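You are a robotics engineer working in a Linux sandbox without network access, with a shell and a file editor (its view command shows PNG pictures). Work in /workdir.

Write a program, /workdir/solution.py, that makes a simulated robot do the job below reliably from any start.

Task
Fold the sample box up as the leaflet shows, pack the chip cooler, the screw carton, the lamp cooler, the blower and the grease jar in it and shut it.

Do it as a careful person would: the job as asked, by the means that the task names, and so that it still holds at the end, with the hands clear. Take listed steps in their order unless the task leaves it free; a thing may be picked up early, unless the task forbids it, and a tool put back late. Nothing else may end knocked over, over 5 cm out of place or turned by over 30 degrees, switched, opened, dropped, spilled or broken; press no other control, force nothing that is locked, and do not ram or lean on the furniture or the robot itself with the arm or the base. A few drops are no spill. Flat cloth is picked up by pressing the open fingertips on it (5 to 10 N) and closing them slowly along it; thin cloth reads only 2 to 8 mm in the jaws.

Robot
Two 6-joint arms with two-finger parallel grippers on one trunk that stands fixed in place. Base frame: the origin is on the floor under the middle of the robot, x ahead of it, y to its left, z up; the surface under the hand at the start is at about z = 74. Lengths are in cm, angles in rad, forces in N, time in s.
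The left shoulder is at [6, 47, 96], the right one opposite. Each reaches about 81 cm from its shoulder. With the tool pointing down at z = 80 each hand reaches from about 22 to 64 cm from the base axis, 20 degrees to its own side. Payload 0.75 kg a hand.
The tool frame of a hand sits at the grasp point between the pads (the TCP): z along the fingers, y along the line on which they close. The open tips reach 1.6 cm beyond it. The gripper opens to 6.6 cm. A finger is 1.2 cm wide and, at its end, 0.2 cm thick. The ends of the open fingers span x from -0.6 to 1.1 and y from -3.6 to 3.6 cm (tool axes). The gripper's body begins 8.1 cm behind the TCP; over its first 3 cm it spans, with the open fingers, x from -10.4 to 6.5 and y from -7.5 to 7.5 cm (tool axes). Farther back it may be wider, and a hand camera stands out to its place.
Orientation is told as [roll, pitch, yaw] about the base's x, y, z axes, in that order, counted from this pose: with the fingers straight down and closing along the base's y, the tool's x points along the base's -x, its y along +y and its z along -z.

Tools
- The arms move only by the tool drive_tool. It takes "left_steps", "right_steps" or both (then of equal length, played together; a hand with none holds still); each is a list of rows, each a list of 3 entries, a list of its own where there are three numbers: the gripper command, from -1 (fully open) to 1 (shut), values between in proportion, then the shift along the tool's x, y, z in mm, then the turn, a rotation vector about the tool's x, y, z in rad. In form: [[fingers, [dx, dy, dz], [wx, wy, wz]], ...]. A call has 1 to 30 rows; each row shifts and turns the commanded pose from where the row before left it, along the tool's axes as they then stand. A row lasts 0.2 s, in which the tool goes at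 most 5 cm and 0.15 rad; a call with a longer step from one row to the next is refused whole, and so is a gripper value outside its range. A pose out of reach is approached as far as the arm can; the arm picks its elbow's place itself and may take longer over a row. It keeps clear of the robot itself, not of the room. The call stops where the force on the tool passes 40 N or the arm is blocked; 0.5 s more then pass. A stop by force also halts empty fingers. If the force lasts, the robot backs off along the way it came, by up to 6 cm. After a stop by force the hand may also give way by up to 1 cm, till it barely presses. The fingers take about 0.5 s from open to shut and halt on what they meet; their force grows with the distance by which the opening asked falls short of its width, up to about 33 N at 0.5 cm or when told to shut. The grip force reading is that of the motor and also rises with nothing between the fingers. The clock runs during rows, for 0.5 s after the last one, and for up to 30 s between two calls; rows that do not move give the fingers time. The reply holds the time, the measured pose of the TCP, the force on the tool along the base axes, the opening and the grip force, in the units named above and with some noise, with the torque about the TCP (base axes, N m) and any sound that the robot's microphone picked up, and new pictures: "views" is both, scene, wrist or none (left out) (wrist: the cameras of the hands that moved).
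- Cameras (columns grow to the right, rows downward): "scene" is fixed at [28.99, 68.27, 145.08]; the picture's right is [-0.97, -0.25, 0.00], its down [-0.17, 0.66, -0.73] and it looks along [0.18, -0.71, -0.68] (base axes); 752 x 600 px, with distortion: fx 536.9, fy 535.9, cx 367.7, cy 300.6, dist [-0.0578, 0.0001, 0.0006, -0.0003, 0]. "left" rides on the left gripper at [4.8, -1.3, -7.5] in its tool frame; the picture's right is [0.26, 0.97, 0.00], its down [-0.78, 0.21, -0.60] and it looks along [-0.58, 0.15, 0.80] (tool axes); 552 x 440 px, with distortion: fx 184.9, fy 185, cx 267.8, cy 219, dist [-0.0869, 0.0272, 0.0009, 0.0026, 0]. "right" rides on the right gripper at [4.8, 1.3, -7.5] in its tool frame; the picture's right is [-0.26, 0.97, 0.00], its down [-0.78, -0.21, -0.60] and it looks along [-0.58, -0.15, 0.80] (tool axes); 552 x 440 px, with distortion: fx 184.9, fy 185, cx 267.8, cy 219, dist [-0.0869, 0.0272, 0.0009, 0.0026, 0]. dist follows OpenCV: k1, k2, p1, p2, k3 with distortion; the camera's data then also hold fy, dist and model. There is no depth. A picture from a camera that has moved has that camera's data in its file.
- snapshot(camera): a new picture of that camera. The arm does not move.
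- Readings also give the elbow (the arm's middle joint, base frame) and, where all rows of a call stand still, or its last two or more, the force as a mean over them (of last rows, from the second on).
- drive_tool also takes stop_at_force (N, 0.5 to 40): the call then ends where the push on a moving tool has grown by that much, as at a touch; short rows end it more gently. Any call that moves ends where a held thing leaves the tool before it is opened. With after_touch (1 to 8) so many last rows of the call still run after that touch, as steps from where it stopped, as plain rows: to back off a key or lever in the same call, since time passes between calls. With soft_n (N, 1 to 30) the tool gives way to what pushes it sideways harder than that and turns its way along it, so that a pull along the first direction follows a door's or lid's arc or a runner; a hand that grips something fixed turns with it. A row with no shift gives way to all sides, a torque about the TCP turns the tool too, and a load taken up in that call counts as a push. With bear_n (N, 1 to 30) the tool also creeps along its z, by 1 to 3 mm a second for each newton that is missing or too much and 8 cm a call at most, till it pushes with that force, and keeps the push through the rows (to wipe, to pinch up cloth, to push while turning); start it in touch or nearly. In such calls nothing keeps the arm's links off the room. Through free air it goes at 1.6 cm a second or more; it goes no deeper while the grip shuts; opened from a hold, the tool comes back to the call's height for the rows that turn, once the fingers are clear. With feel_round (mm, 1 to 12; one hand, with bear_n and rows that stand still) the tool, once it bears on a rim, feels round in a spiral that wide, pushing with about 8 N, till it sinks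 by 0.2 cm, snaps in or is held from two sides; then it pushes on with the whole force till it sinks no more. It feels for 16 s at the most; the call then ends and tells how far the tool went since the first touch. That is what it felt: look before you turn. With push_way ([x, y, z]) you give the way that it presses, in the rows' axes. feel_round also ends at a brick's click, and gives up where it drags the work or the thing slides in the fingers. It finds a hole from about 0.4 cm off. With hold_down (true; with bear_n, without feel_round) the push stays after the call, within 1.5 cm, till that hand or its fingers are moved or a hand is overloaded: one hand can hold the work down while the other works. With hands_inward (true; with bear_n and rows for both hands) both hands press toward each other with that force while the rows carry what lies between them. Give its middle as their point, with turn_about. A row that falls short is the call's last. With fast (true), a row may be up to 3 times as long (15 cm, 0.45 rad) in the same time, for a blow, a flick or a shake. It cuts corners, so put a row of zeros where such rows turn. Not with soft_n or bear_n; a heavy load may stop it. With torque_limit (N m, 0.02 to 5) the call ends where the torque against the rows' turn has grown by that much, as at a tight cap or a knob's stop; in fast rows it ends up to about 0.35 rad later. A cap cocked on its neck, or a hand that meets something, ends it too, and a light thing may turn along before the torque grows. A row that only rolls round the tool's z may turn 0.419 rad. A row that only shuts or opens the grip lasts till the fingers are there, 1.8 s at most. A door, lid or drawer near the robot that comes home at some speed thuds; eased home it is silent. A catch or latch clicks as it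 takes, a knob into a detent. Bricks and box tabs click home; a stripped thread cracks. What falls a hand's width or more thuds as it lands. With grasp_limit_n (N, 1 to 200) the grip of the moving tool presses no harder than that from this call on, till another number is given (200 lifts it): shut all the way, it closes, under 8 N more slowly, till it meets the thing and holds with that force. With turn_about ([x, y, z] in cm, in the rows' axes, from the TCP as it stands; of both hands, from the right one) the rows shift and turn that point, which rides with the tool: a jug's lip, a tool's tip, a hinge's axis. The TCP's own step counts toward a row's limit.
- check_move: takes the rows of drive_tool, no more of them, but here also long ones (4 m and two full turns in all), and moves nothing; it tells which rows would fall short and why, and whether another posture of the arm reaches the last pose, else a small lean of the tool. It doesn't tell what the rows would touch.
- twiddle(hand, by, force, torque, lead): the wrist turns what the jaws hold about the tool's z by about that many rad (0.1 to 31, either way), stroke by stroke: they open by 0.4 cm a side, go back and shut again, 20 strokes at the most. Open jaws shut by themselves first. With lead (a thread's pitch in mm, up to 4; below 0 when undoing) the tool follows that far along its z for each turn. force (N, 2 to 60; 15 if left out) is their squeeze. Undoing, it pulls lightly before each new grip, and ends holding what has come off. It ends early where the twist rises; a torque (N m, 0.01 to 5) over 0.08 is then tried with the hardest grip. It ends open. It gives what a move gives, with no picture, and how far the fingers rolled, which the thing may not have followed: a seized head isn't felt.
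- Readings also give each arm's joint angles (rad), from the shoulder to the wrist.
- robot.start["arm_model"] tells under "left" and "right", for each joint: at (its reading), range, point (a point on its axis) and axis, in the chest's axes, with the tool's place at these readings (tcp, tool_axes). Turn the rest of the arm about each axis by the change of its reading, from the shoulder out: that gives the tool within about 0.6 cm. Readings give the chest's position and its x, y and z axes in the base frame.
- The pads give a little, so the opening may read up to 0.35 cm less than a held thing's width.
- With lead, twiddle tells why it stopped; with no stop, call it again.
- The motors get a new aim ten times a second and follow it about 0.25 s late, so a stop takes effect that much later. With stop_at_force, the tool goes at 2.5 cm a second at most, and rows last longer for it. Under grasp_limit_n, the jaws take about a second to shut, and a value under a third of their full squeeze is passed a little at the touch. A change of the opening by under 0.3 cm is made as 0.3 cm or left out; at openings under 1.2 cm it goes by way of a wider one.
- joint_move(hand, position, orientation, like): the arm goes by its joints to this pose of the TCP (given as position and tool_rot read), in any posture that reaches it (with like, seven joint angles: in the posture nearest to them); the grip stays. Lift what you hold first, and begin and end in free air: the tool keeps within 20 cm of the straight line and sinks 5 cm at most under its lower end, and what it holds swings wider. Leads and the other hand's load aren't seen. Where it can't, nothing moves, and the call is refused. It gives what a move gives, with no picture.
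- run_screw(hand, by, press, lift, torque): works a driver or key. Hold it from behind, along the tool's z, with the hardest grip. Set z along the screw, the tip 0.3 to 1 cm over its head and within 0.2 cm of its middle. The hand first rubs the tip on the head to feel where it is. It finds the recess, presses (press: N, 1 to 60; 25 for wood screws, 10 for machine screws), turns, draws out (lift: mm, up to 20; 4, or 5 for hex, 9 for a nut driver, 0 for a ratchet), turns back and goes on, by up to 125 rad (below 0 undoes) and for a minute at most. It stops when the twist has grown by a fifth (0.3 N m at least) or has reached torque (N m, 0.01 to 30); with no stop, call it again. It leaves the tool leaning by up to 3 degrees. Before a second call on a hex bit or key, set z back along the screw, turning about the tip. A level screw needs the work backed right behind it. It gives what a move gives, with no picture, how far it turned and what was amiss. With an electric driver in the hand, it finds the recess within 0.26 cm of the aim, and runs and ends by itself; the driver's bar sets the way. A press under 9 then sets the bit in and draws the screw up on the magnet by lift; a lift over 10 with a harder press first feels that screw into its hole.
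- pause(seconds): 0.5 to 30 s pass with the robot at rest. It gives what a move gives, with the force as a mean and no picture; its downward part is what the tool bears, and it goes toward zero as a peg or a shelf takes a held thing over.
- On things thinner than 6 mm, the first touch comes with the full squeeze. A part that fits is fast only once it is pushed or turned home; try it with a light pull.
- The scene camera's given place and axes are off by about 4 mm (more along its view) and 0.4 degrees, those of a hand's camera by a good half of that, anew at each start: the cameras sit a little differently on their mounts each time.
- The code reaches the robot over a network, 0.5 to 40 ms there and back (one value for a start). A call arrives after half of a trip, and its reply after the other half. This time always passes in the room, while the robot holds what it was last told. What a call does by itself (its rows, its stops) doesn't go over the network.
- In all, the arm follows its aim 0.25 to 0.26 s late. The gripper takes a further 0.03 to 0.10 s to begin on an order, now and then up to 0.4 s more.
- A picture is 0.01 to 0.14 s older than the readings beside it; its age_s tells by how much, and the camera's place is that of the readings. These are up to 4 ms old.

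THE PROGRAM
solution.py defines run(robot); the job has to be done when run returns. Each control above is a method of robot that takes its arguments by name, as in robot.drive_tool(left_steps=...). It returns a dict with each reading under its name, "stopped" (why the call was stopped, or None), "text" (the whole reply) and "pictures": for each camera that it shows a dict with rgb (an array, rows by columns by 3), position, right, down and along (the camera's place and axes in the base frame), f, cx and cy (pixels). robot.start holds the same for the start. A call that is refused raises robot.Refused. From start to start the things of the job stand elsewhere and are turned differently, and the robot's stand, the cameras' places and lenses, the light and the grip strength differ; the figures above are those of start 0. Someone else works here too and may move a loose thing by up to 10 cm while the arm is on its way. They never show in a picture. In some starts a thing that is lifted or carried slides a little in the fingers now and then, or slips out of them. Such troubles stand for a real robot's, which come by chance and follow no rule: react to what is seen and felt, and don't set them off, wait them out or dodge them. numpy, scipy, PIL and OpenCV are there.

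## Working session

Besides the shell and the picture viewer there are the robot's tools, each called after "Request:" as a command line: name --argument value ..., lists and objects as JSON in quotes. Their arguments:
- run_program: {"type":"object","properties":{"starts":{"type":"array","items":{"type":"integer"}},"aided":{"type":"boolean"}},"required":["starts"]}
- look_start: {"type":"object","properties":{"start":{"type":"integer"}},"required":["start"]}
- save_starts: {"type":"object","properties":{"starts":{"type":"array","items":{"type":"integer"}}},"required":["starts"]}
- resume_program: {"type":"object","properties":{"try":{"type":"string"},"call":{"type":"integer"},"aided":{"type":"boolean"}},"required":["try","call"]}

Start 0 reads:
time_s: 0.0
left_position: [35.37, 1.25, 99.9]
left_tool_rot: [0.014, 0.011, -0.002]
left_force: [2.4, -3.5, 1.5]
left_torque: [0.03, 0.0, -0.01]
left_grip_width: 6.6
left_grip_force: 0.0
left_joint angles: [1.0, 0.794, 0.0, 0.538, 0.002, 1.827, 0.998]
left_elbow: [19.8, 25.5, 112.81]
right_position: [34.81, -38.8, 104.47]
right_tool_rot: [-0.003, 0.009, -0.002]
right_force: [-0.4, -0.1, 0.7]
right_torque: [-0.02, -0.04, 0.01]
right_grip_width: 6.6
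right_grip_force: 0.0
right_joint angles: [0.278, -0.19, 0.0, 1.833, 0.0, 1.508, 0.278]
right_elbow: [6.19, -46.9, 126.6]
chest position: [0.01, 0.01, 96.0]
chest axes: [[1.0, 0.0, 0.0], [0.0, 1.0, 0.0], [0.0, 0.0, 1.0]]
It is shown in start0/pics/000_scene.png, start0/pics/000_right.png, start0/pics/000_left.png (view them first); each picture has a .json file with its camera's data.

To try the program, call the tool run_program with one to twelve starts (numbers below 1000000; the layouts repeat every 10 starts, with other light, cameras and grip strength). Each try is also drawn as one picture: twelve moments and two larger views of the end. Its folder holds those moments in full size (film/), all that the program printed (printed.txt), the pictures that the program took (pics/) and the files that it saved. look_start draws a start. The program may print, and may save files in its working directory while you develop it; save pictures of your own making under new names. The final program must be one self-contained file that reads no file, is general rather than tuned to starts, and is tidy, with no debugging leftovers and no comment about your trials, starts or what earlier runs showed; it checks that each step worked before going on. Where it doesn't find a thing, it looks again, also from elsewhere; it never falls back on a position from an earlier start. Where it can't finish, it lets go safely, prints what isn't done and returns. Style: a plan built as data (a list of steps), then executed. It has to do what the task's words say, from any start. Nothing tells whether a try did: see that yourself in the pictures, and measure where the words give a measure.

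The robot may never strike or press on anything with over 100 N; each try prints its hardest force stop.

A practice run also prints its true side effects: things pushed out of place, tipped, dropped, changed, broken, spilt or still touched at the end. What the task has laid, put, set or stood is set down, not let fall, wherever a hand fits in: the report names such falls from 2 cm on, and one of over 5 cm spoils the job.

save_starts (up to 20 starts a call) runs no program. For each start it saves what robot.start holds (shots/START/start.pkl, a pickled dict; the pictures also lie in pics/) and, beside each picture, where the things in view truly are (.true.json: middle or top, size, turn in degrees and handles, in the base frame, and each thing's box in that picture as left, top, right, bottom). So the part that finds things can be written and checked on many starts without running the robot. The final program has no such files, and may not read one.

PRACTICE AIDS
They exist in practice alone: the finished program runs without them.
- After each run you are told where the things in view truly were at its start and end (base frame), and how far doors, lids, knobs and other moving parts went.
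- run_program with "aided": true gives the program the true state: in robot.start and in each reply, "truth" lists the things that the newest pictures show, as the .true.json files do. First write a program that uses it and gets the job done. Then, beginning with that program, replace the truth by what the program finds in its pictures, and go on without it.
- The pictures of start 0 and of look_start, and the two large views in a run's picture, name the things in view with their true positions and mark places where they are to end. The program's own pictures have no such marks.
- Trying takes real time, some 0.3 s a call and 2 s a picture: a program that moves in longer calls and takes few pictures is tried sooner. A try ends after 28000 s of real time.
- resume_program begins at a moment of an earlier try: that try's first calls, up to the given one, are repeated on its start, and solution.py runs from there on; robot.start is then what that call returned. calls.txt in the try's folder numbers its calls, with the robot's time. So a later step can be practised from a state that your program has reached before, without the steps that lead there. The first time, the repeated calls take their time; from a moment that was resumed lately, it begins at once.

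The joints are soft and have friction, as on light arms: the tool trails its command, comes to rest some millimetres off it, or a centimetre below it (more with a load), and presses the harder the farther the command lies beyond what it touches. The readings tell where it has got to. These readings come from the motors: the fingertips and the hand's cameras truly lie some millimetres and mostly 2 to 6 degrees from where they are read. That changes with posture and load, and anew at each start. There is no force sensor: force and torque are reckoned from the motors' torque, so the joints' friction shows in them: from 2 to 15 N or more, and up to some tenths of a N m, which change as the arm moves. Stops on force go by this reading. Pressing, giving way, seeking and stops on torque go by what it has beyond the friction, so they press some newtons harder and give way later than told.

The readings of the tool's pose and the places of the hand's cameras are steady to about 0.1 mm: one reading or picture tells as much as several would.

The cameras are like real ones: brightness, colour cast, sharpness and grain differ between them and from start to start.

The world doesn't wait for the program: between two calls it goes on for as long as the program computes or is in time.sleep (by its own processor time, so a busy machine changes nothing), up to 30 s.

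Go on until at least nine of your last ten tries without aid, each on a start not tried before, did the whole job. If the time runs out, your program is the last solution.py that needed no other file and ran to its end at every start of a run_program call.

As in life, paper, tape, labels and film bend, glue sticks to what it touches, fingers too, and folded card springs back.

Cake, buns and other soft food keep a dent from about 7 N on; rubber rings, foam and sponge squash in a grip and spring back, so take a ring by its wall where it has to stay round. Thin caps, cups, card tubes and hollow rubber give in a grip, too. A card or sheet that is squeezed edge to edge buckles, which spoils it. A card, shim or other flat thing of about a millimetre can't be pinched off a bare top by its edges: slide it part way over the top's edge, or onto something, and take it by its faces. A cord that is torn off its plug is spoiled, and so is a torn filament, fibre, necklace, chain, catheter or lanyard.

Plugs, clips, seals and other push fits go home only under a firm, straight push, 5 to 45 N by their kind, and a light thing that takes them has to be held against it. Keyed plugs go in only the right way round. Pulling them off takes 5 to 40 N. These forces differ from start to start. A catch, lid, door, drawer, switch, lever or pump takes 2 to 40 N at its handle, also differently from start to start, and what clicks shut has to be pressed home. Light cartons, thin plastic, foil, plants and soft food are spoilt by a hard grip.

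```bash
cd /workdir && ls -laR . | head -50 && cat start0/pics/*.json; nproc; free -g; python3 -V
```

```text
.:
total 16
drwxr-xr-x  4 agent agent 4096 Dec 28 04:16 .
drwxr-xr-x 22 root  root  4096 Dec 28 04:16 ..
drwxr-xr-x  2 agent agent 4096 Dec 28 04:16 pics
drwxr-xr-x  3 agent agent 4096 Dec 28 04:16 start0

./pics:
total 8
drwxr-xr-x 2 agent agent 4096 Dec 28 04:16 .
drwxr-xr-x 4 agent agent 4096 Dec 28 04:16 ..

./start0:
total 12
drwxr-xr-x 3 agent agent 4096 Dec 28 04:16 .
drwxr-xr-x 4 agent agent 4096 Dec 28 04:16 ..
drwxr-xr-x 2 agent agent 4096 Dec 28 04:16 pics

./start0/pics:
total 1120
drwxr-xr-x 2 agent agent   4096 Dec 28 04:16 .
drwxr-xr-x 3 agent agent   4096 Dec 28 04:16 ..
-rw-r--r-- 1 agent agent    272 Jan  1  1970 000_left.json
-rw-r--r-- 1 agent agent 311668 Jan  1  1970 000_left.png
-rw-r--r-- 1 agent agent    275 Jan  1  1970 000_right.json
-rw-r--r-- 1 agent agent 275247 Jan  1  1970 000_right.png
-rw-r--r-- 1 agent agent    275 Jan  1  1970 000_scene.json
-rw-r--r-- 1 agent agent 528917 Jan  1  1970 000_scene.png
{"position": [30.6, -0.2, 107.48], "right": [-0.2547, 0.9669, 0.0158], "down": [0.7822, 0.1964, 0.5913], "along": [0.5686, 0.1629, -0.8063], "f": 184.9, "cx": 267.8, "cy": 219.0, "fy": 185.0, "dist": [-0.0869, 0.0272, 0.0009, 0.0026, 0], "model": "radial", "age_s": 0.038}{"position": [30.02, -37.57, 111.99], "right": [0.2564, 0.9666, -0.0055], "down": [0.7806, -0.2037, 0.5909], "along": [0.57, -0.1558, -0.8067], "f": 184.9, "cx": 267.8, "cy": 219.0, "fy": 185.0, "dist": [-0.0869, 0.0272, 0.0009, 0.0026, 0], "model": "radial", "age_s": 0.024}{"position": [28.99, 68.27, 145.08], "right": [-0.9681, -0.2507, 0.0], "down": [-0.1707, 0.6592, -0.7323], "along": [0.1836, -0.7089, -0.681], "f": 536.9, "cx": 367.7, "cy": 300.6, "fy": 535.9,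 "dist": [-0.0578, 0.0001, 0.0006, -0.0003, 0], "model": "radial", "age_s": 0.077}2
               total        used        free      shared  buff/cache   available
Mem:               3           0           3           0           0           3
Swap:              0           0           0
Python 3.13.15
```

View /workdir/start0/pics/000_scene.png

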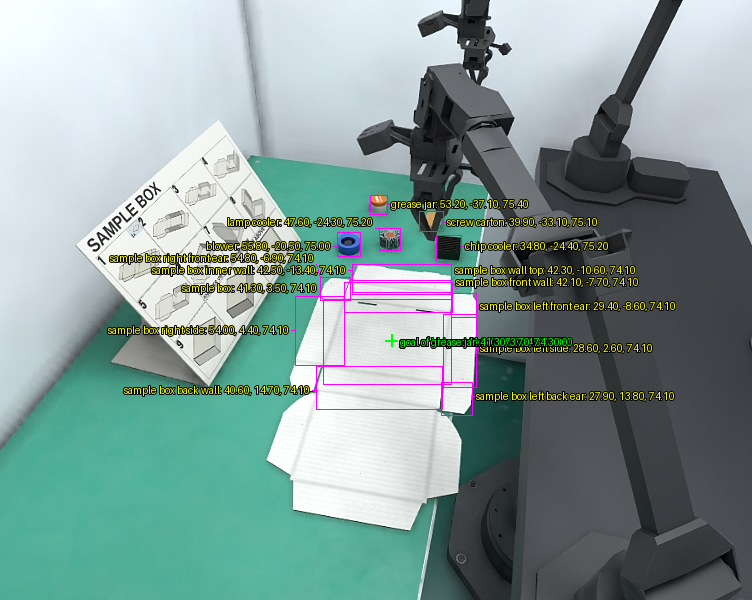

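View /workdir/start0/pics/000_left.png

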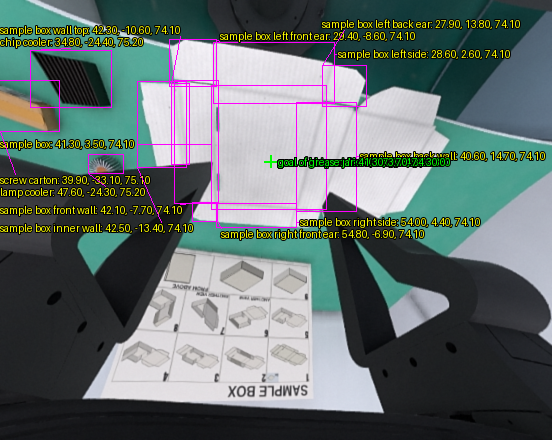

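View /workdir/start0/pics/000_right.png

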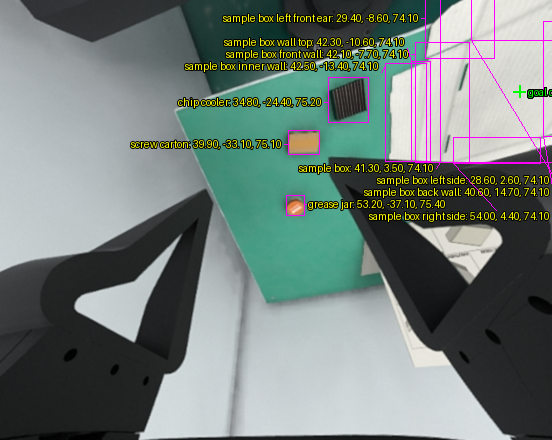

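Request:
save_starts --starts '[0,1,2,3,4,5,6,7,8,9,10,11,12,13,14,15,16,17,18,19]'

```text
shots/0: start.pkl, pics/000_scene.true.json, pics/000_right.true.json, pics/000_left.true.json
shots/1: start.pkl, pics/000_scene.true.json, pics/000_right.true.json, pics/000_left.true.json
shots/2: start.pkl, pics/000_scene.true.json, pics/000_right.true.json, pics/000_left.true.json
shots/3: start.pkl, pics/000_scene.true.json, pics/000_right.true.json, pics/000_left.true.json
shots/4: start.pkl, pics/000_scene.true.json, pics/000_right.true.json, pics/000_left.true.json
shots/5: start.pkl, pics/000_scene.true.json, pics/000_right.true.json, pics/000_left.true.json
shots/6: start.pkl, pics/000_scene.true.json, pics/000_right.true.json, pics/000_left.true.json
shots/7: start.pkl, pics/000_scene.true.json, pics/000_right.true.json, pics/000_left.true.json
shots/8: start.pkl, pics/000_scene.true.json, pics/000_right.true.json, pics/000_left.true.json
shots/9: start.pkl, pics/000_scene.true.json, pics/000_right.true.json, pics/000_left.true.json
shots/10: start.pkl, pics/000_scene.true.json, pics/000_right.true.json, pics/000_left.true.json
shots/11: start.pkl, pics/000_scene.true.json, pics/000_right.true.json, pics/000_left.true.json
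shots/12: start.pkl, pics/000_scene.true.json, pics/000_right.true.json, pics/000_left.true.json
shots/13: start.pkl, pics/000_scene.true.json, pics/000_right.true.json, pics/000_left.true.json
shots/14: start.pkl, pics/000_scene.true.json, pics/000_right.true.json, pics/000_left.true.json
shots/15: start.pkl, pics/000_scene.true.json, pics/000_right.true.json, pics/000_left.true.json
shots/16: start.pkl, pics/000_scene.true.json, pics/000_right.true.json, pics/000_left.true.json
shots/17: start.pkl, pics/000_scene.true.json, pics/000_right.true.json, pics/000_left.true.json
shots/18: start.pkl, pics/000_scene.true.json, pics/000_right.true.json, pics/000_left.true.json
shots/19: start.pkl, pics/000_scene.true.json, pics/000_right.true.json, pics/000_left.true.json
```

```bash
cd /workdir && ls -R shots/0; cat shots/0/pics/000_scene.true.json; echo; python3 -c "
import pickle
s=pickle.load(open('shots/0/start.pkl','rb'))
for k,v in s.items():
    if k=='pictures':
        for c,p in v.items(): print(c,{a:(b if a!='rgb' else b.shape) for a,b in p.items()})
    else: print(k,':',v)
"; pip list 2>/dev/null
```

```text
shots/0:
pics
start.pkl

shots/0/pics:
000_left.json
000_left.png
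000_left.true.json
000_right.json
000_right.png
000_right.true.json
000_scene.json
000_scene.png
000_scene.true.json
{"time_s": 0.0, "things": [{"name": "sample box", "centre": [41.3, 3.5, 74.1], "size": [20.3, 17.3, 0.3], "yaw": 4.0, "tilt": 0, "foot_top_z": [74.0, 74.3], "box": [323, 299, 451, 384]}, {"name": "chip cooler", "centre": [34.8, -24.4, 75.2], "size": [5.0, 5.0, 2.5], "yaw": -83.0, "tilt": 0, "foot_top_z": [74.0, 76.5], "box": [436, 235, 461, 261]}, {"name": "sample box inside", "top": [41.3, 3.7, 74.3], "size": [17.6, 13.6], "yaw": 4.0}, {"name": "screw carton", "centre": [39.9, -33.1, 75.1], "size": [5.5, 3.6, 2.2], "yaw": -101.0, "tilt": 0, "foot_top_z": [74.0, 76.2], "box": [419, 211, 443, 231]}, {"name": "lamp cooler", "centre": [47.6, -24.3, 75.2], "size": [4.6, 4.6, 2.4], "yaw": -84.0, "tilt": 0, "foot_top_z": [74.0, 76.4], "box": [379, 228, 400, 250]}, {"name": "blower", "centre": [55.8, -20.5, 75.0], "size": [5.1, 5.0, 2.0], "yaw": -103.0, "tilt": 0, "foot_top_z": [74.0, 76.0], "box": [337, 232, 360, 256]}, {"name": "grease jar", "centre": [53.2, -37.1, 75.4], "size": [3.8, 3.8, 2.8], "yaw": -64.0, "tilt": 0, "foot_top_z": [74.0, 76.8], "box": [370, 195, 387, 214]}, {"name": "sample box left side", "centre": [28.6, 2.6, 74.1], "moves": "turns", "axis": [-0.07, 1.0, 0.0], "pivot": [31.2, 2.8, 74.1], "now": 0.0, "shut_open": [90.0, 0.0], "box": [443, 314, 476, 387]}, {"name": "sample box front wall", "centre": [42.1, -7.7, 74.1], "moves": "turns", "axis": [-1.0, -0.07, 0.0], "pivot": [41.9, -5.1, 74.1], "now": -0.0, "shut_open": [90.0, 0.0], "box": [344, 282, 452, 312]}, {"name": "sample box left front ear", "centre": [29.4, -8.6, 74.1], "handles": [[30.6, -10.8, 74.1]], "moves": "turns", "axis": [-1.0, -0.07, 0.0], "pivot": [29.2, -5.7, 74.1], "now":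 -0.0, "shut_open": [90.0, 0.0], "box": [451, 293, 476, 317]}, {"name": "sample box back wall", "centre": [40.6, 14.7, 74.1], "moves": "turns", "axis": [1.0, 0.07, 0.0], "pivot": [40.7, 12.1, 74.1], "now": -0.0, "shut_open": [90.0, 0.0], "box": [316, 366, 442, 409]}, {"name": "sample box left back ear", "centre": [27.9, 13.8, 74.1], "handles": [[28.8, 16.0, 74.1]], "moves": "turns", "axis": [1.0, 0.07, 0.0], "pivot": [28.0, 10.9, 74.1], "now": 0.0, "shut_open": [90.0, 0.0], "box": [441, 382, 472, 415]}, {"name": "sample box wall top", "centre": [42.3, -10.6, 74.1], "moves": "turns", "axis": [-1.0, -0.07, 0.0], "pivot": [42.3, -10.2, 74.1], "now": -0.0, "shut_open": [90.0, 0.0], "box": [352, 280, 451, 294]}, {"name": "sample box inner wall", "centre": [42.5, -13.4, 74.1], "handles": [[42.6, -15.1, 74.1]], "moves": "turns", "axis": [-1.0, -0.07, 0.0], "pivot": [42.3, -10.9, 74.1], "now": -0.0, "shut_open": [90.0, 0.0], "box": [352, 264, 451, 292]}, {"name": "sample box right side", "centre": [54.0, 4.4, 74.1], "moves": "turns", "axis": [0.07, -1.0, 0.0], "pivot": [51.5, 4.2, 74.1], "now": 0.0, "shut_open": [90.0, 0.0], "box": [295, 296, 344, 365]}, {"name": "sample box right front ear", "centre": [54.8, -6.9, 74.1], "handles": [[54.5, -9.1, 74.1]], "moves": "turns", "axis": [-1.0, -0.07, 0.0], "pivot": [54.6, -3.9, 74.1], "now": -0.0, "shut_open": [90.0, 0.0], "box": [320, 277, 350, 300]}]}
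stopped : None
text : time_s: 0.0
left_position: [35.37, 1.25, 99.9]
left_tool_rot: [0.014, 0.011, -0.002]
left_force: [2.4, -3.5, 1.5]
left_torque: [0.03, 0.0, -0.01]
left_grip_width: 6.6
left_grip_force: 0.0
left_joint angles: [1.0, 0.794, 0.0, 0.538, 0.002, 1.827, 0.998]
left_elbow: [19.8, 25.5, 112.81]
right_position: [34.81, -38.8, 104.47]
right_tool_rot: [-0.003, 0.009, -0.002]
right_force: [-0.4, -0.1, 0.7]
right_torque: [-0.02, -0.04, 0.01]
right_grip_width: 6.6
right_grip_force: 0.0
right_joint angles: [0.278, -0.19, 0.0, 1.833, 0.0, 1.508, 0.278]
right_elbow: [6.19, -46.9, 126.6]
chest position: [0.01, 0.01, 96.0]
chest axes: [[1.0, 0.0, 0.0], [0.0, 1.0, 0.0], [0.0, 0.0, 1.0]]
time_s : 0.0
left_position : [35.37, 1.25, 99.9]
left_tool_rot : [0.014, 0.011, -0.002]
left_force : [2.4, -3.5, 1.5]
left_torque : [0.03, 0.0, -0.01]
left_grip_width : 6.6
left_grip_force : 0.0
left_joint angles : [1.0, 0.794, 0.0, 0.538, 0.002, 1.827, 0.998]
left_elbow : [19.8, 25.5, 112.81]
right_position : [34.81, -38.8, 104.47]
right_tool_rot : [-0.003, 0.009, -0.002]
right_force : [-0.4, -0.1, 0.7]
right_torque : [-0.02, -0.04, 0.01]
right_grip_width : 6.6
right_grip_force : 0.0
right_joint angles : [0.278, -0.19, 0.0, 1.833, 0.0, 1.508, 0.278]
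right_elbow : [6.19, -46.9, 126.6]
chest position : [0.01, 0.01, 96.0]
chest axes : [[1.0, 0.0, 0.0], [0.0, 1.0, 0.0], [0.0, 0.0, 1.0]]
scene {'position': array([ 28.99,  68.27, 145.08]), 'right': array([-0.9681, -0.2507,  0.    ]), 'down': array([-0.1707,  0.6592, -0.7323]), 'along': array([ 0.1836, -0.7089, -0.681 ]), 'f': 536.9, 'cx': 367.7, 'cy': 300.6, 'fy': 535.9, 'dist': array([-0.0578,  0.0001,  0.0006, -0.0003,  0.    ]), 'model': 'radial', 'age_s': 0.077, 'rgb': (600, 752, 3)}
right {'position': array([ 30.02, -37.57, 111.99]), 'right': array([ 0.2564,  0.9666, -0.0055]), 'down': array([ 0.7806, -0.2037,  0.5909]), 'along': array([ 0.57  , -0.1558, -0.8067]), 'f': 184.9, 'cx': 267.8, 'cy': 219.0, 'fy': 185.0, 'dist': array([-0.0869,  0.0272,  0.0009,  0.0026,  0.    ]), 'model': 'radial', 'age_s': 0.024, 'rgb': (440, 552, 3)}
left {'position': array([ 30.6 ,  -0.2 , 107.48]), 'right': array([-0.2547,  0.9669,  0.0158]), 'down': array([0.7822, 0.1964, 0.5913]), 'along': array([ 0.5686,  0.1629, -0.8063]), 'f': 184.9, 'cx': 267.8, 'cy': 219.0, 'fy': 185.0, 'dist': array([-0.0869,  0.0272,  0.0009,  0.0026,  0.    ]), 'model': 'radial', 'age_s': 0.038, 'rgb': (440, 552, 3)}
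arm_model : {'left': {'at': [0.99955, 0.79378, 0.0, 0.53826, 0.00192, 1.82684, 0.99763], 'range': [[-3.05433, 3.05433], [-1.81514, 1.22173], [0.0, 0.0], [0.03491, 3.10669], [-3.05433, 3.05433], [-1.8326, 2.19911], [-3.05433, 3.05433]], 'point': [[6.0, 47.0, -4.81], [6.0, 47.0, 0.0], [6.0, 47.0, 0.0], [19.82, 25.49, 16.79], [30.33, 9.15, 21.52], [35.58, 0.97, 23.89], [35.47, 1.12, 13.41]], 'axis': [[0.0, 0.0, -1.0], [0.8412, 0.5407, 0.0], [0.0, 0.0, 0.0], [0.8412, 0.5407, 0.0], [-0.5253, 0.8174, -0.2365], [0.8415, 0.5403, -0.0018], [0.0109, -0.0135, 0.9998]], 'slides': [False, False, False, False, False, False, False], 'tcp': [35.37, 1.24, 3.91], 'tool_axes': [[-0.9999, 0.0015, 0.0101], [0.0017, 0.9999, 0.0135], [-0.0101, 0.0135, -0.9999]]}, 'right': {'at': [0.27786, -0.18937, 0.0, 1.8319, -0.00087, 1.50849, 0.27821], 'range': [[-3.05433, 3.05433], [-1.81514, 1.22173], [0.0, 0.0], [0.03491, 3.10669], [-3.05433, 3.05433], [-1.8326, 2.19911], [-3.05433, 3.05433]], 'point': [[6.0, -47.0, -4.8], [6.0, -47.0, 0.0], [6.0, -47.0, 0.0], [6.19, -46.95, 30.58], [25.38, -41.47, 29.15], [34.97, -38.74, 28.44], [34.88, -38.77, 17.96]], 'axis': [[0.0, 0.0, 1.0], [-0.2742, 0.9617, 0.0], [0.0, 0.0, 0.0], [-0.2742, 0.9617, 0.0], [0.9592, 0.2735, -0.0715], [-0.2743, 0.9616, -0.0008], [-0.0087, -0.0033, -1.0]], 'slides': [False, False, False, False, False, False, False], 'tcp': [34.8, -38.81, 8.47], 'tool_axes': [[-1.0, 0.0011, 0.0079], [0.0011, 1.0, -0.0033], [-0.0079, -0.0033, -1.0]]}}
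```

```bash
cd /workdir && python3 -c "
from PIL import Image
import numpy as np
ims=[Image.open(f'shots/{i}/pics/000_scene.png') for i in range(10)]
W,H=ims[0].size
for k in range(0,10,4):
    m=Image.new('RGB',(W*2,H*2))
    for j,im in enumerate(ims[k:k+4]): m.paste(im,((j%2)*W,(j//2)*H))
    m.save(f'/tmp/m{k}.png')
im=Image.open('shots/0/pics/000_left.png').crop((90,240,330,410)).rotate(180).resize((1440,1020),Image.LANCZOS); im.save('/tmp/leaf.png')
"
python3 - <<'E'
import json
for i in range(10):
    t=json.load(open(f'/workdir/shots/{i}/pics/000_scene.true.json'))['things']
    print(i)
    for x in t:
        if 'size' in x: print('  ',x['name'],x.get('centre',x.get('top')),x['size'],x['yaw'])
E
```

```text
0
   sample box [41.3, 3.5, 74.1] [20.3, 17.3, 0.3] 4.0
   chip cooler [34.8, -24.4, 75.2] [5.0, 5.0, 2.5] -83.0
   sample box inside [41.3, 3.7, 74.3] [17.6, 13.6] 4.0
   screw carton [39.9, -33.1, 75.1] [5.5, 3.6, 2.2] -101.0
   lamp cooler [47.6, -24.3, 75.2] [4.6, 4.6, 2.4] -84.0
   blower [55.8, -20.5, 75.0] [5.1, 5.0, 2.0] -103.0
   grease jar [53.2, -37.1, 75.4] [3.8, 3.8, 2.8] -64.0
1
   sample box [42.0, 3.9, 74.1] [20.3, 17.3, 0.3] 13.0
   chip cooler [36.5, -21.9, 75.2] [5.0, 5.0, 2.5] -65.0
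   sample box inside [42.0, 4.0, 74.3] [17.6, 13.6] 13.0
   screw carton [42.6, -34.2, 75.1] [5.5, 3.6, 2.2] -107.0
   lamp cooler [46.3, -25.4, 75.2] [4.6, 4.6, 2.4] -98.0
   blower [60.3, -19.6, 75.0] [5.1, 5.0, 2.0] -125.0
   grease jar [57.0, -35.9, 75.4] [3.8, 3.8, 2.8] -105.0
2
   sample box [45.5, 3.9, 74.1] [20.3, 17.3, 0.3] 0.0
   chip cooler [34.9, -27.6, 75.2] [5.0, 5.0, 2.5] -71.0
   sample box inside [45.5, 4.0, 74.3] [17.6, 13.6] 0.0
   screw carton [46.1, -31.2, 75.1] [5.5, 3.6, 2.2] -122.0
   lamp cooler [48.9, -22.2, 75.2] [4.6, 4.6, 2.4] -76.0
   blower [59.6, -18.5, 75.0] [5.1, 5.0, 2.0] -126.0
   grease jar [57.7, -33.8, 75.4] [3.8, 3.8, 2.8] -109.0
3
   sample box [43.2, 5.6, 74.1] [20.3, 17.3, 0.3] 6.0
   chip cooler [33.5, -22.9, 75.2] [5.0, 5.0, 2.5] -62.0
   sample box inside [43.2, 5.8, 74.3] [17.6, 13.6] 6.0
   screw carton [35.7, -34.8, 75.1] [5.5, 3.6, 2.2] -73.0
   lamp cooler [47.2, -22.1, 75.2] [4.6, 4.6, 2.4] -85.0
   blower [55.6, -20.0, 75.0] [5.1, 5.0, 2.0] -75.0
   grease jar [54.6, -37.5, 75.4] [3.8, 3.8, 2.8] -120.0
4
   sample box [41.3, 7.0, 74.1] [20.3, 17.3, 0.3] -9.0
   chip cooler [37.5, -23.6, 75.2] [5.0, 5.0, 2.5] -95.0
   sample box inside [41.3, 7.2, 74.3] [17.6, 13.6] -9.0
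   screw carton [36.5, -35.3, 75.1] [5.5, 3.6, 2.2] -85.0
   lamp cooler [48.1, -20.3, 75.2] [4.6, 4.6, 2.4] -67.0
   blower [55.9, -26.2, 75.0] [5.1, 5.0, 2.0] -68.0
   grease jar [48.8, -33.4, 75.4] [3.8, 3.8, 2.8] -93.0
5
   sample box [44.3, 5.5, 74.1] [20.3, 17.3, 0.3] -1.0
   chip cooler [40.8, -25.3, 75.2] [5.0, 5.0, 2.5] -91.0
   sample box inside [44.3, 5.7, 74.3] [17.6, 13.6] -1.0
   screw carton [49.3, -33.8, 75.1] [5.5, 3.6, 2.2] -88.0
   lamp cooler [49.5, -19.9, 75.2] [4.6, 4.6, 2.4] -71.0
   blower [60.0, -19.5, 75.0] [5.1, 5.0, 2.0] -92.0
   grease jar [48.3, -26.9, 75.4] [3.8, 3.8, 2.8] -87.0
6
   sample box [46.0, 6.7, 74.1] [20.3, 17.3, 0.3] -11.0
   chip cooler [38.1, -25.0, 75.2] [5.0, 5.0, 2.5] -96.0
   sample box inside [46.1, 6.9, 74.3] [17.6, 13.6] -11.0
   screw carton [50.5, -34.7, 75.1] [5.5, 3.6, 2.2] -117.0
   lamp cooler [48.2, -24.3, 75.2] [4.6, 4.6, 2.4] -84.0
   blower [61.3, -17.0, 75.0] [5.1, 5.0, 2.0] -97.0
   grease jar [57.6, -36.2, 75.4] [3.8, 3.8, 2.8] -120.0
7
   sample box [47.7, 5.3, 74.1] [20.3, 17.3, 0.3] -3.0
   chip cooler [38.0, -20.7, 75.2] [5.0, 5.0, 2.5] -107.0
   sample box inside [47.7, 5.5, 74.3] [17.6, 13.6] -3.0
   screw carton [40.5, -32.7, 75.1] [5.5, 3.6, 2.2] -101.0
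   lamp cooler [49.4, -21.7, 75.2] [4.6, 4.6, 2.4] -74.0
   blower [57.9, -20.9, 75.0] [5.1, 5.0, 2.0] -125.0
   grease jar [64.0, -30.4, 75.4] [3.8, 3.8, 2.8] -112.0
8
   sample box [43.1, 4.1, 74.1] [20.3, 17.3, 0.3] -23.0
   chip cooler [35.2, -19.4, 75.2] [5.0, 5.0, 2.5] -79.0
   sample box inside [43.1, 4.2, 74.3] [17.6, 13.6] -23.0
   screw carton [37.5, -32.5, 75.1] [5.5, 3.6, 2.2] -84.0
   lamp cooler [45.8, -23.9, 75.2] [4.6, 4.6, 2.4] -129.0
   blower [62.5, -19.5, 75.0] [5.1, 5.0, 2.0] -63.0
   grease jar [51.0, -33.5, 75.4] [3.8, 3.8, 2.8] -76.0
9
   sample box [42.6, 2.2, 74.1] [20.3, 17.3, 0.3] -15.0
   chip cooler [37.8, -20.7, 75.2] [5.0, 5.0, 2.5] -95.0
   sample box inside [42.7, 2.4, 74.3] [17.6, 13.6] -15.0
   screw carton [33.6, -32.4, 75.1] [5.5, 3.6, 2.2] -96.0
   lamp cooler [48.7, -23.3, 75.2] [4.6, 4.6, 2.4] -96.0
   blower [58.6, -18.1, 75.0] [5.1, 5.0, 2.0] -102.0
   grease jar [48.9, -35.5, 75.4] [3.8, 3.8, 2.8] -87.0
```

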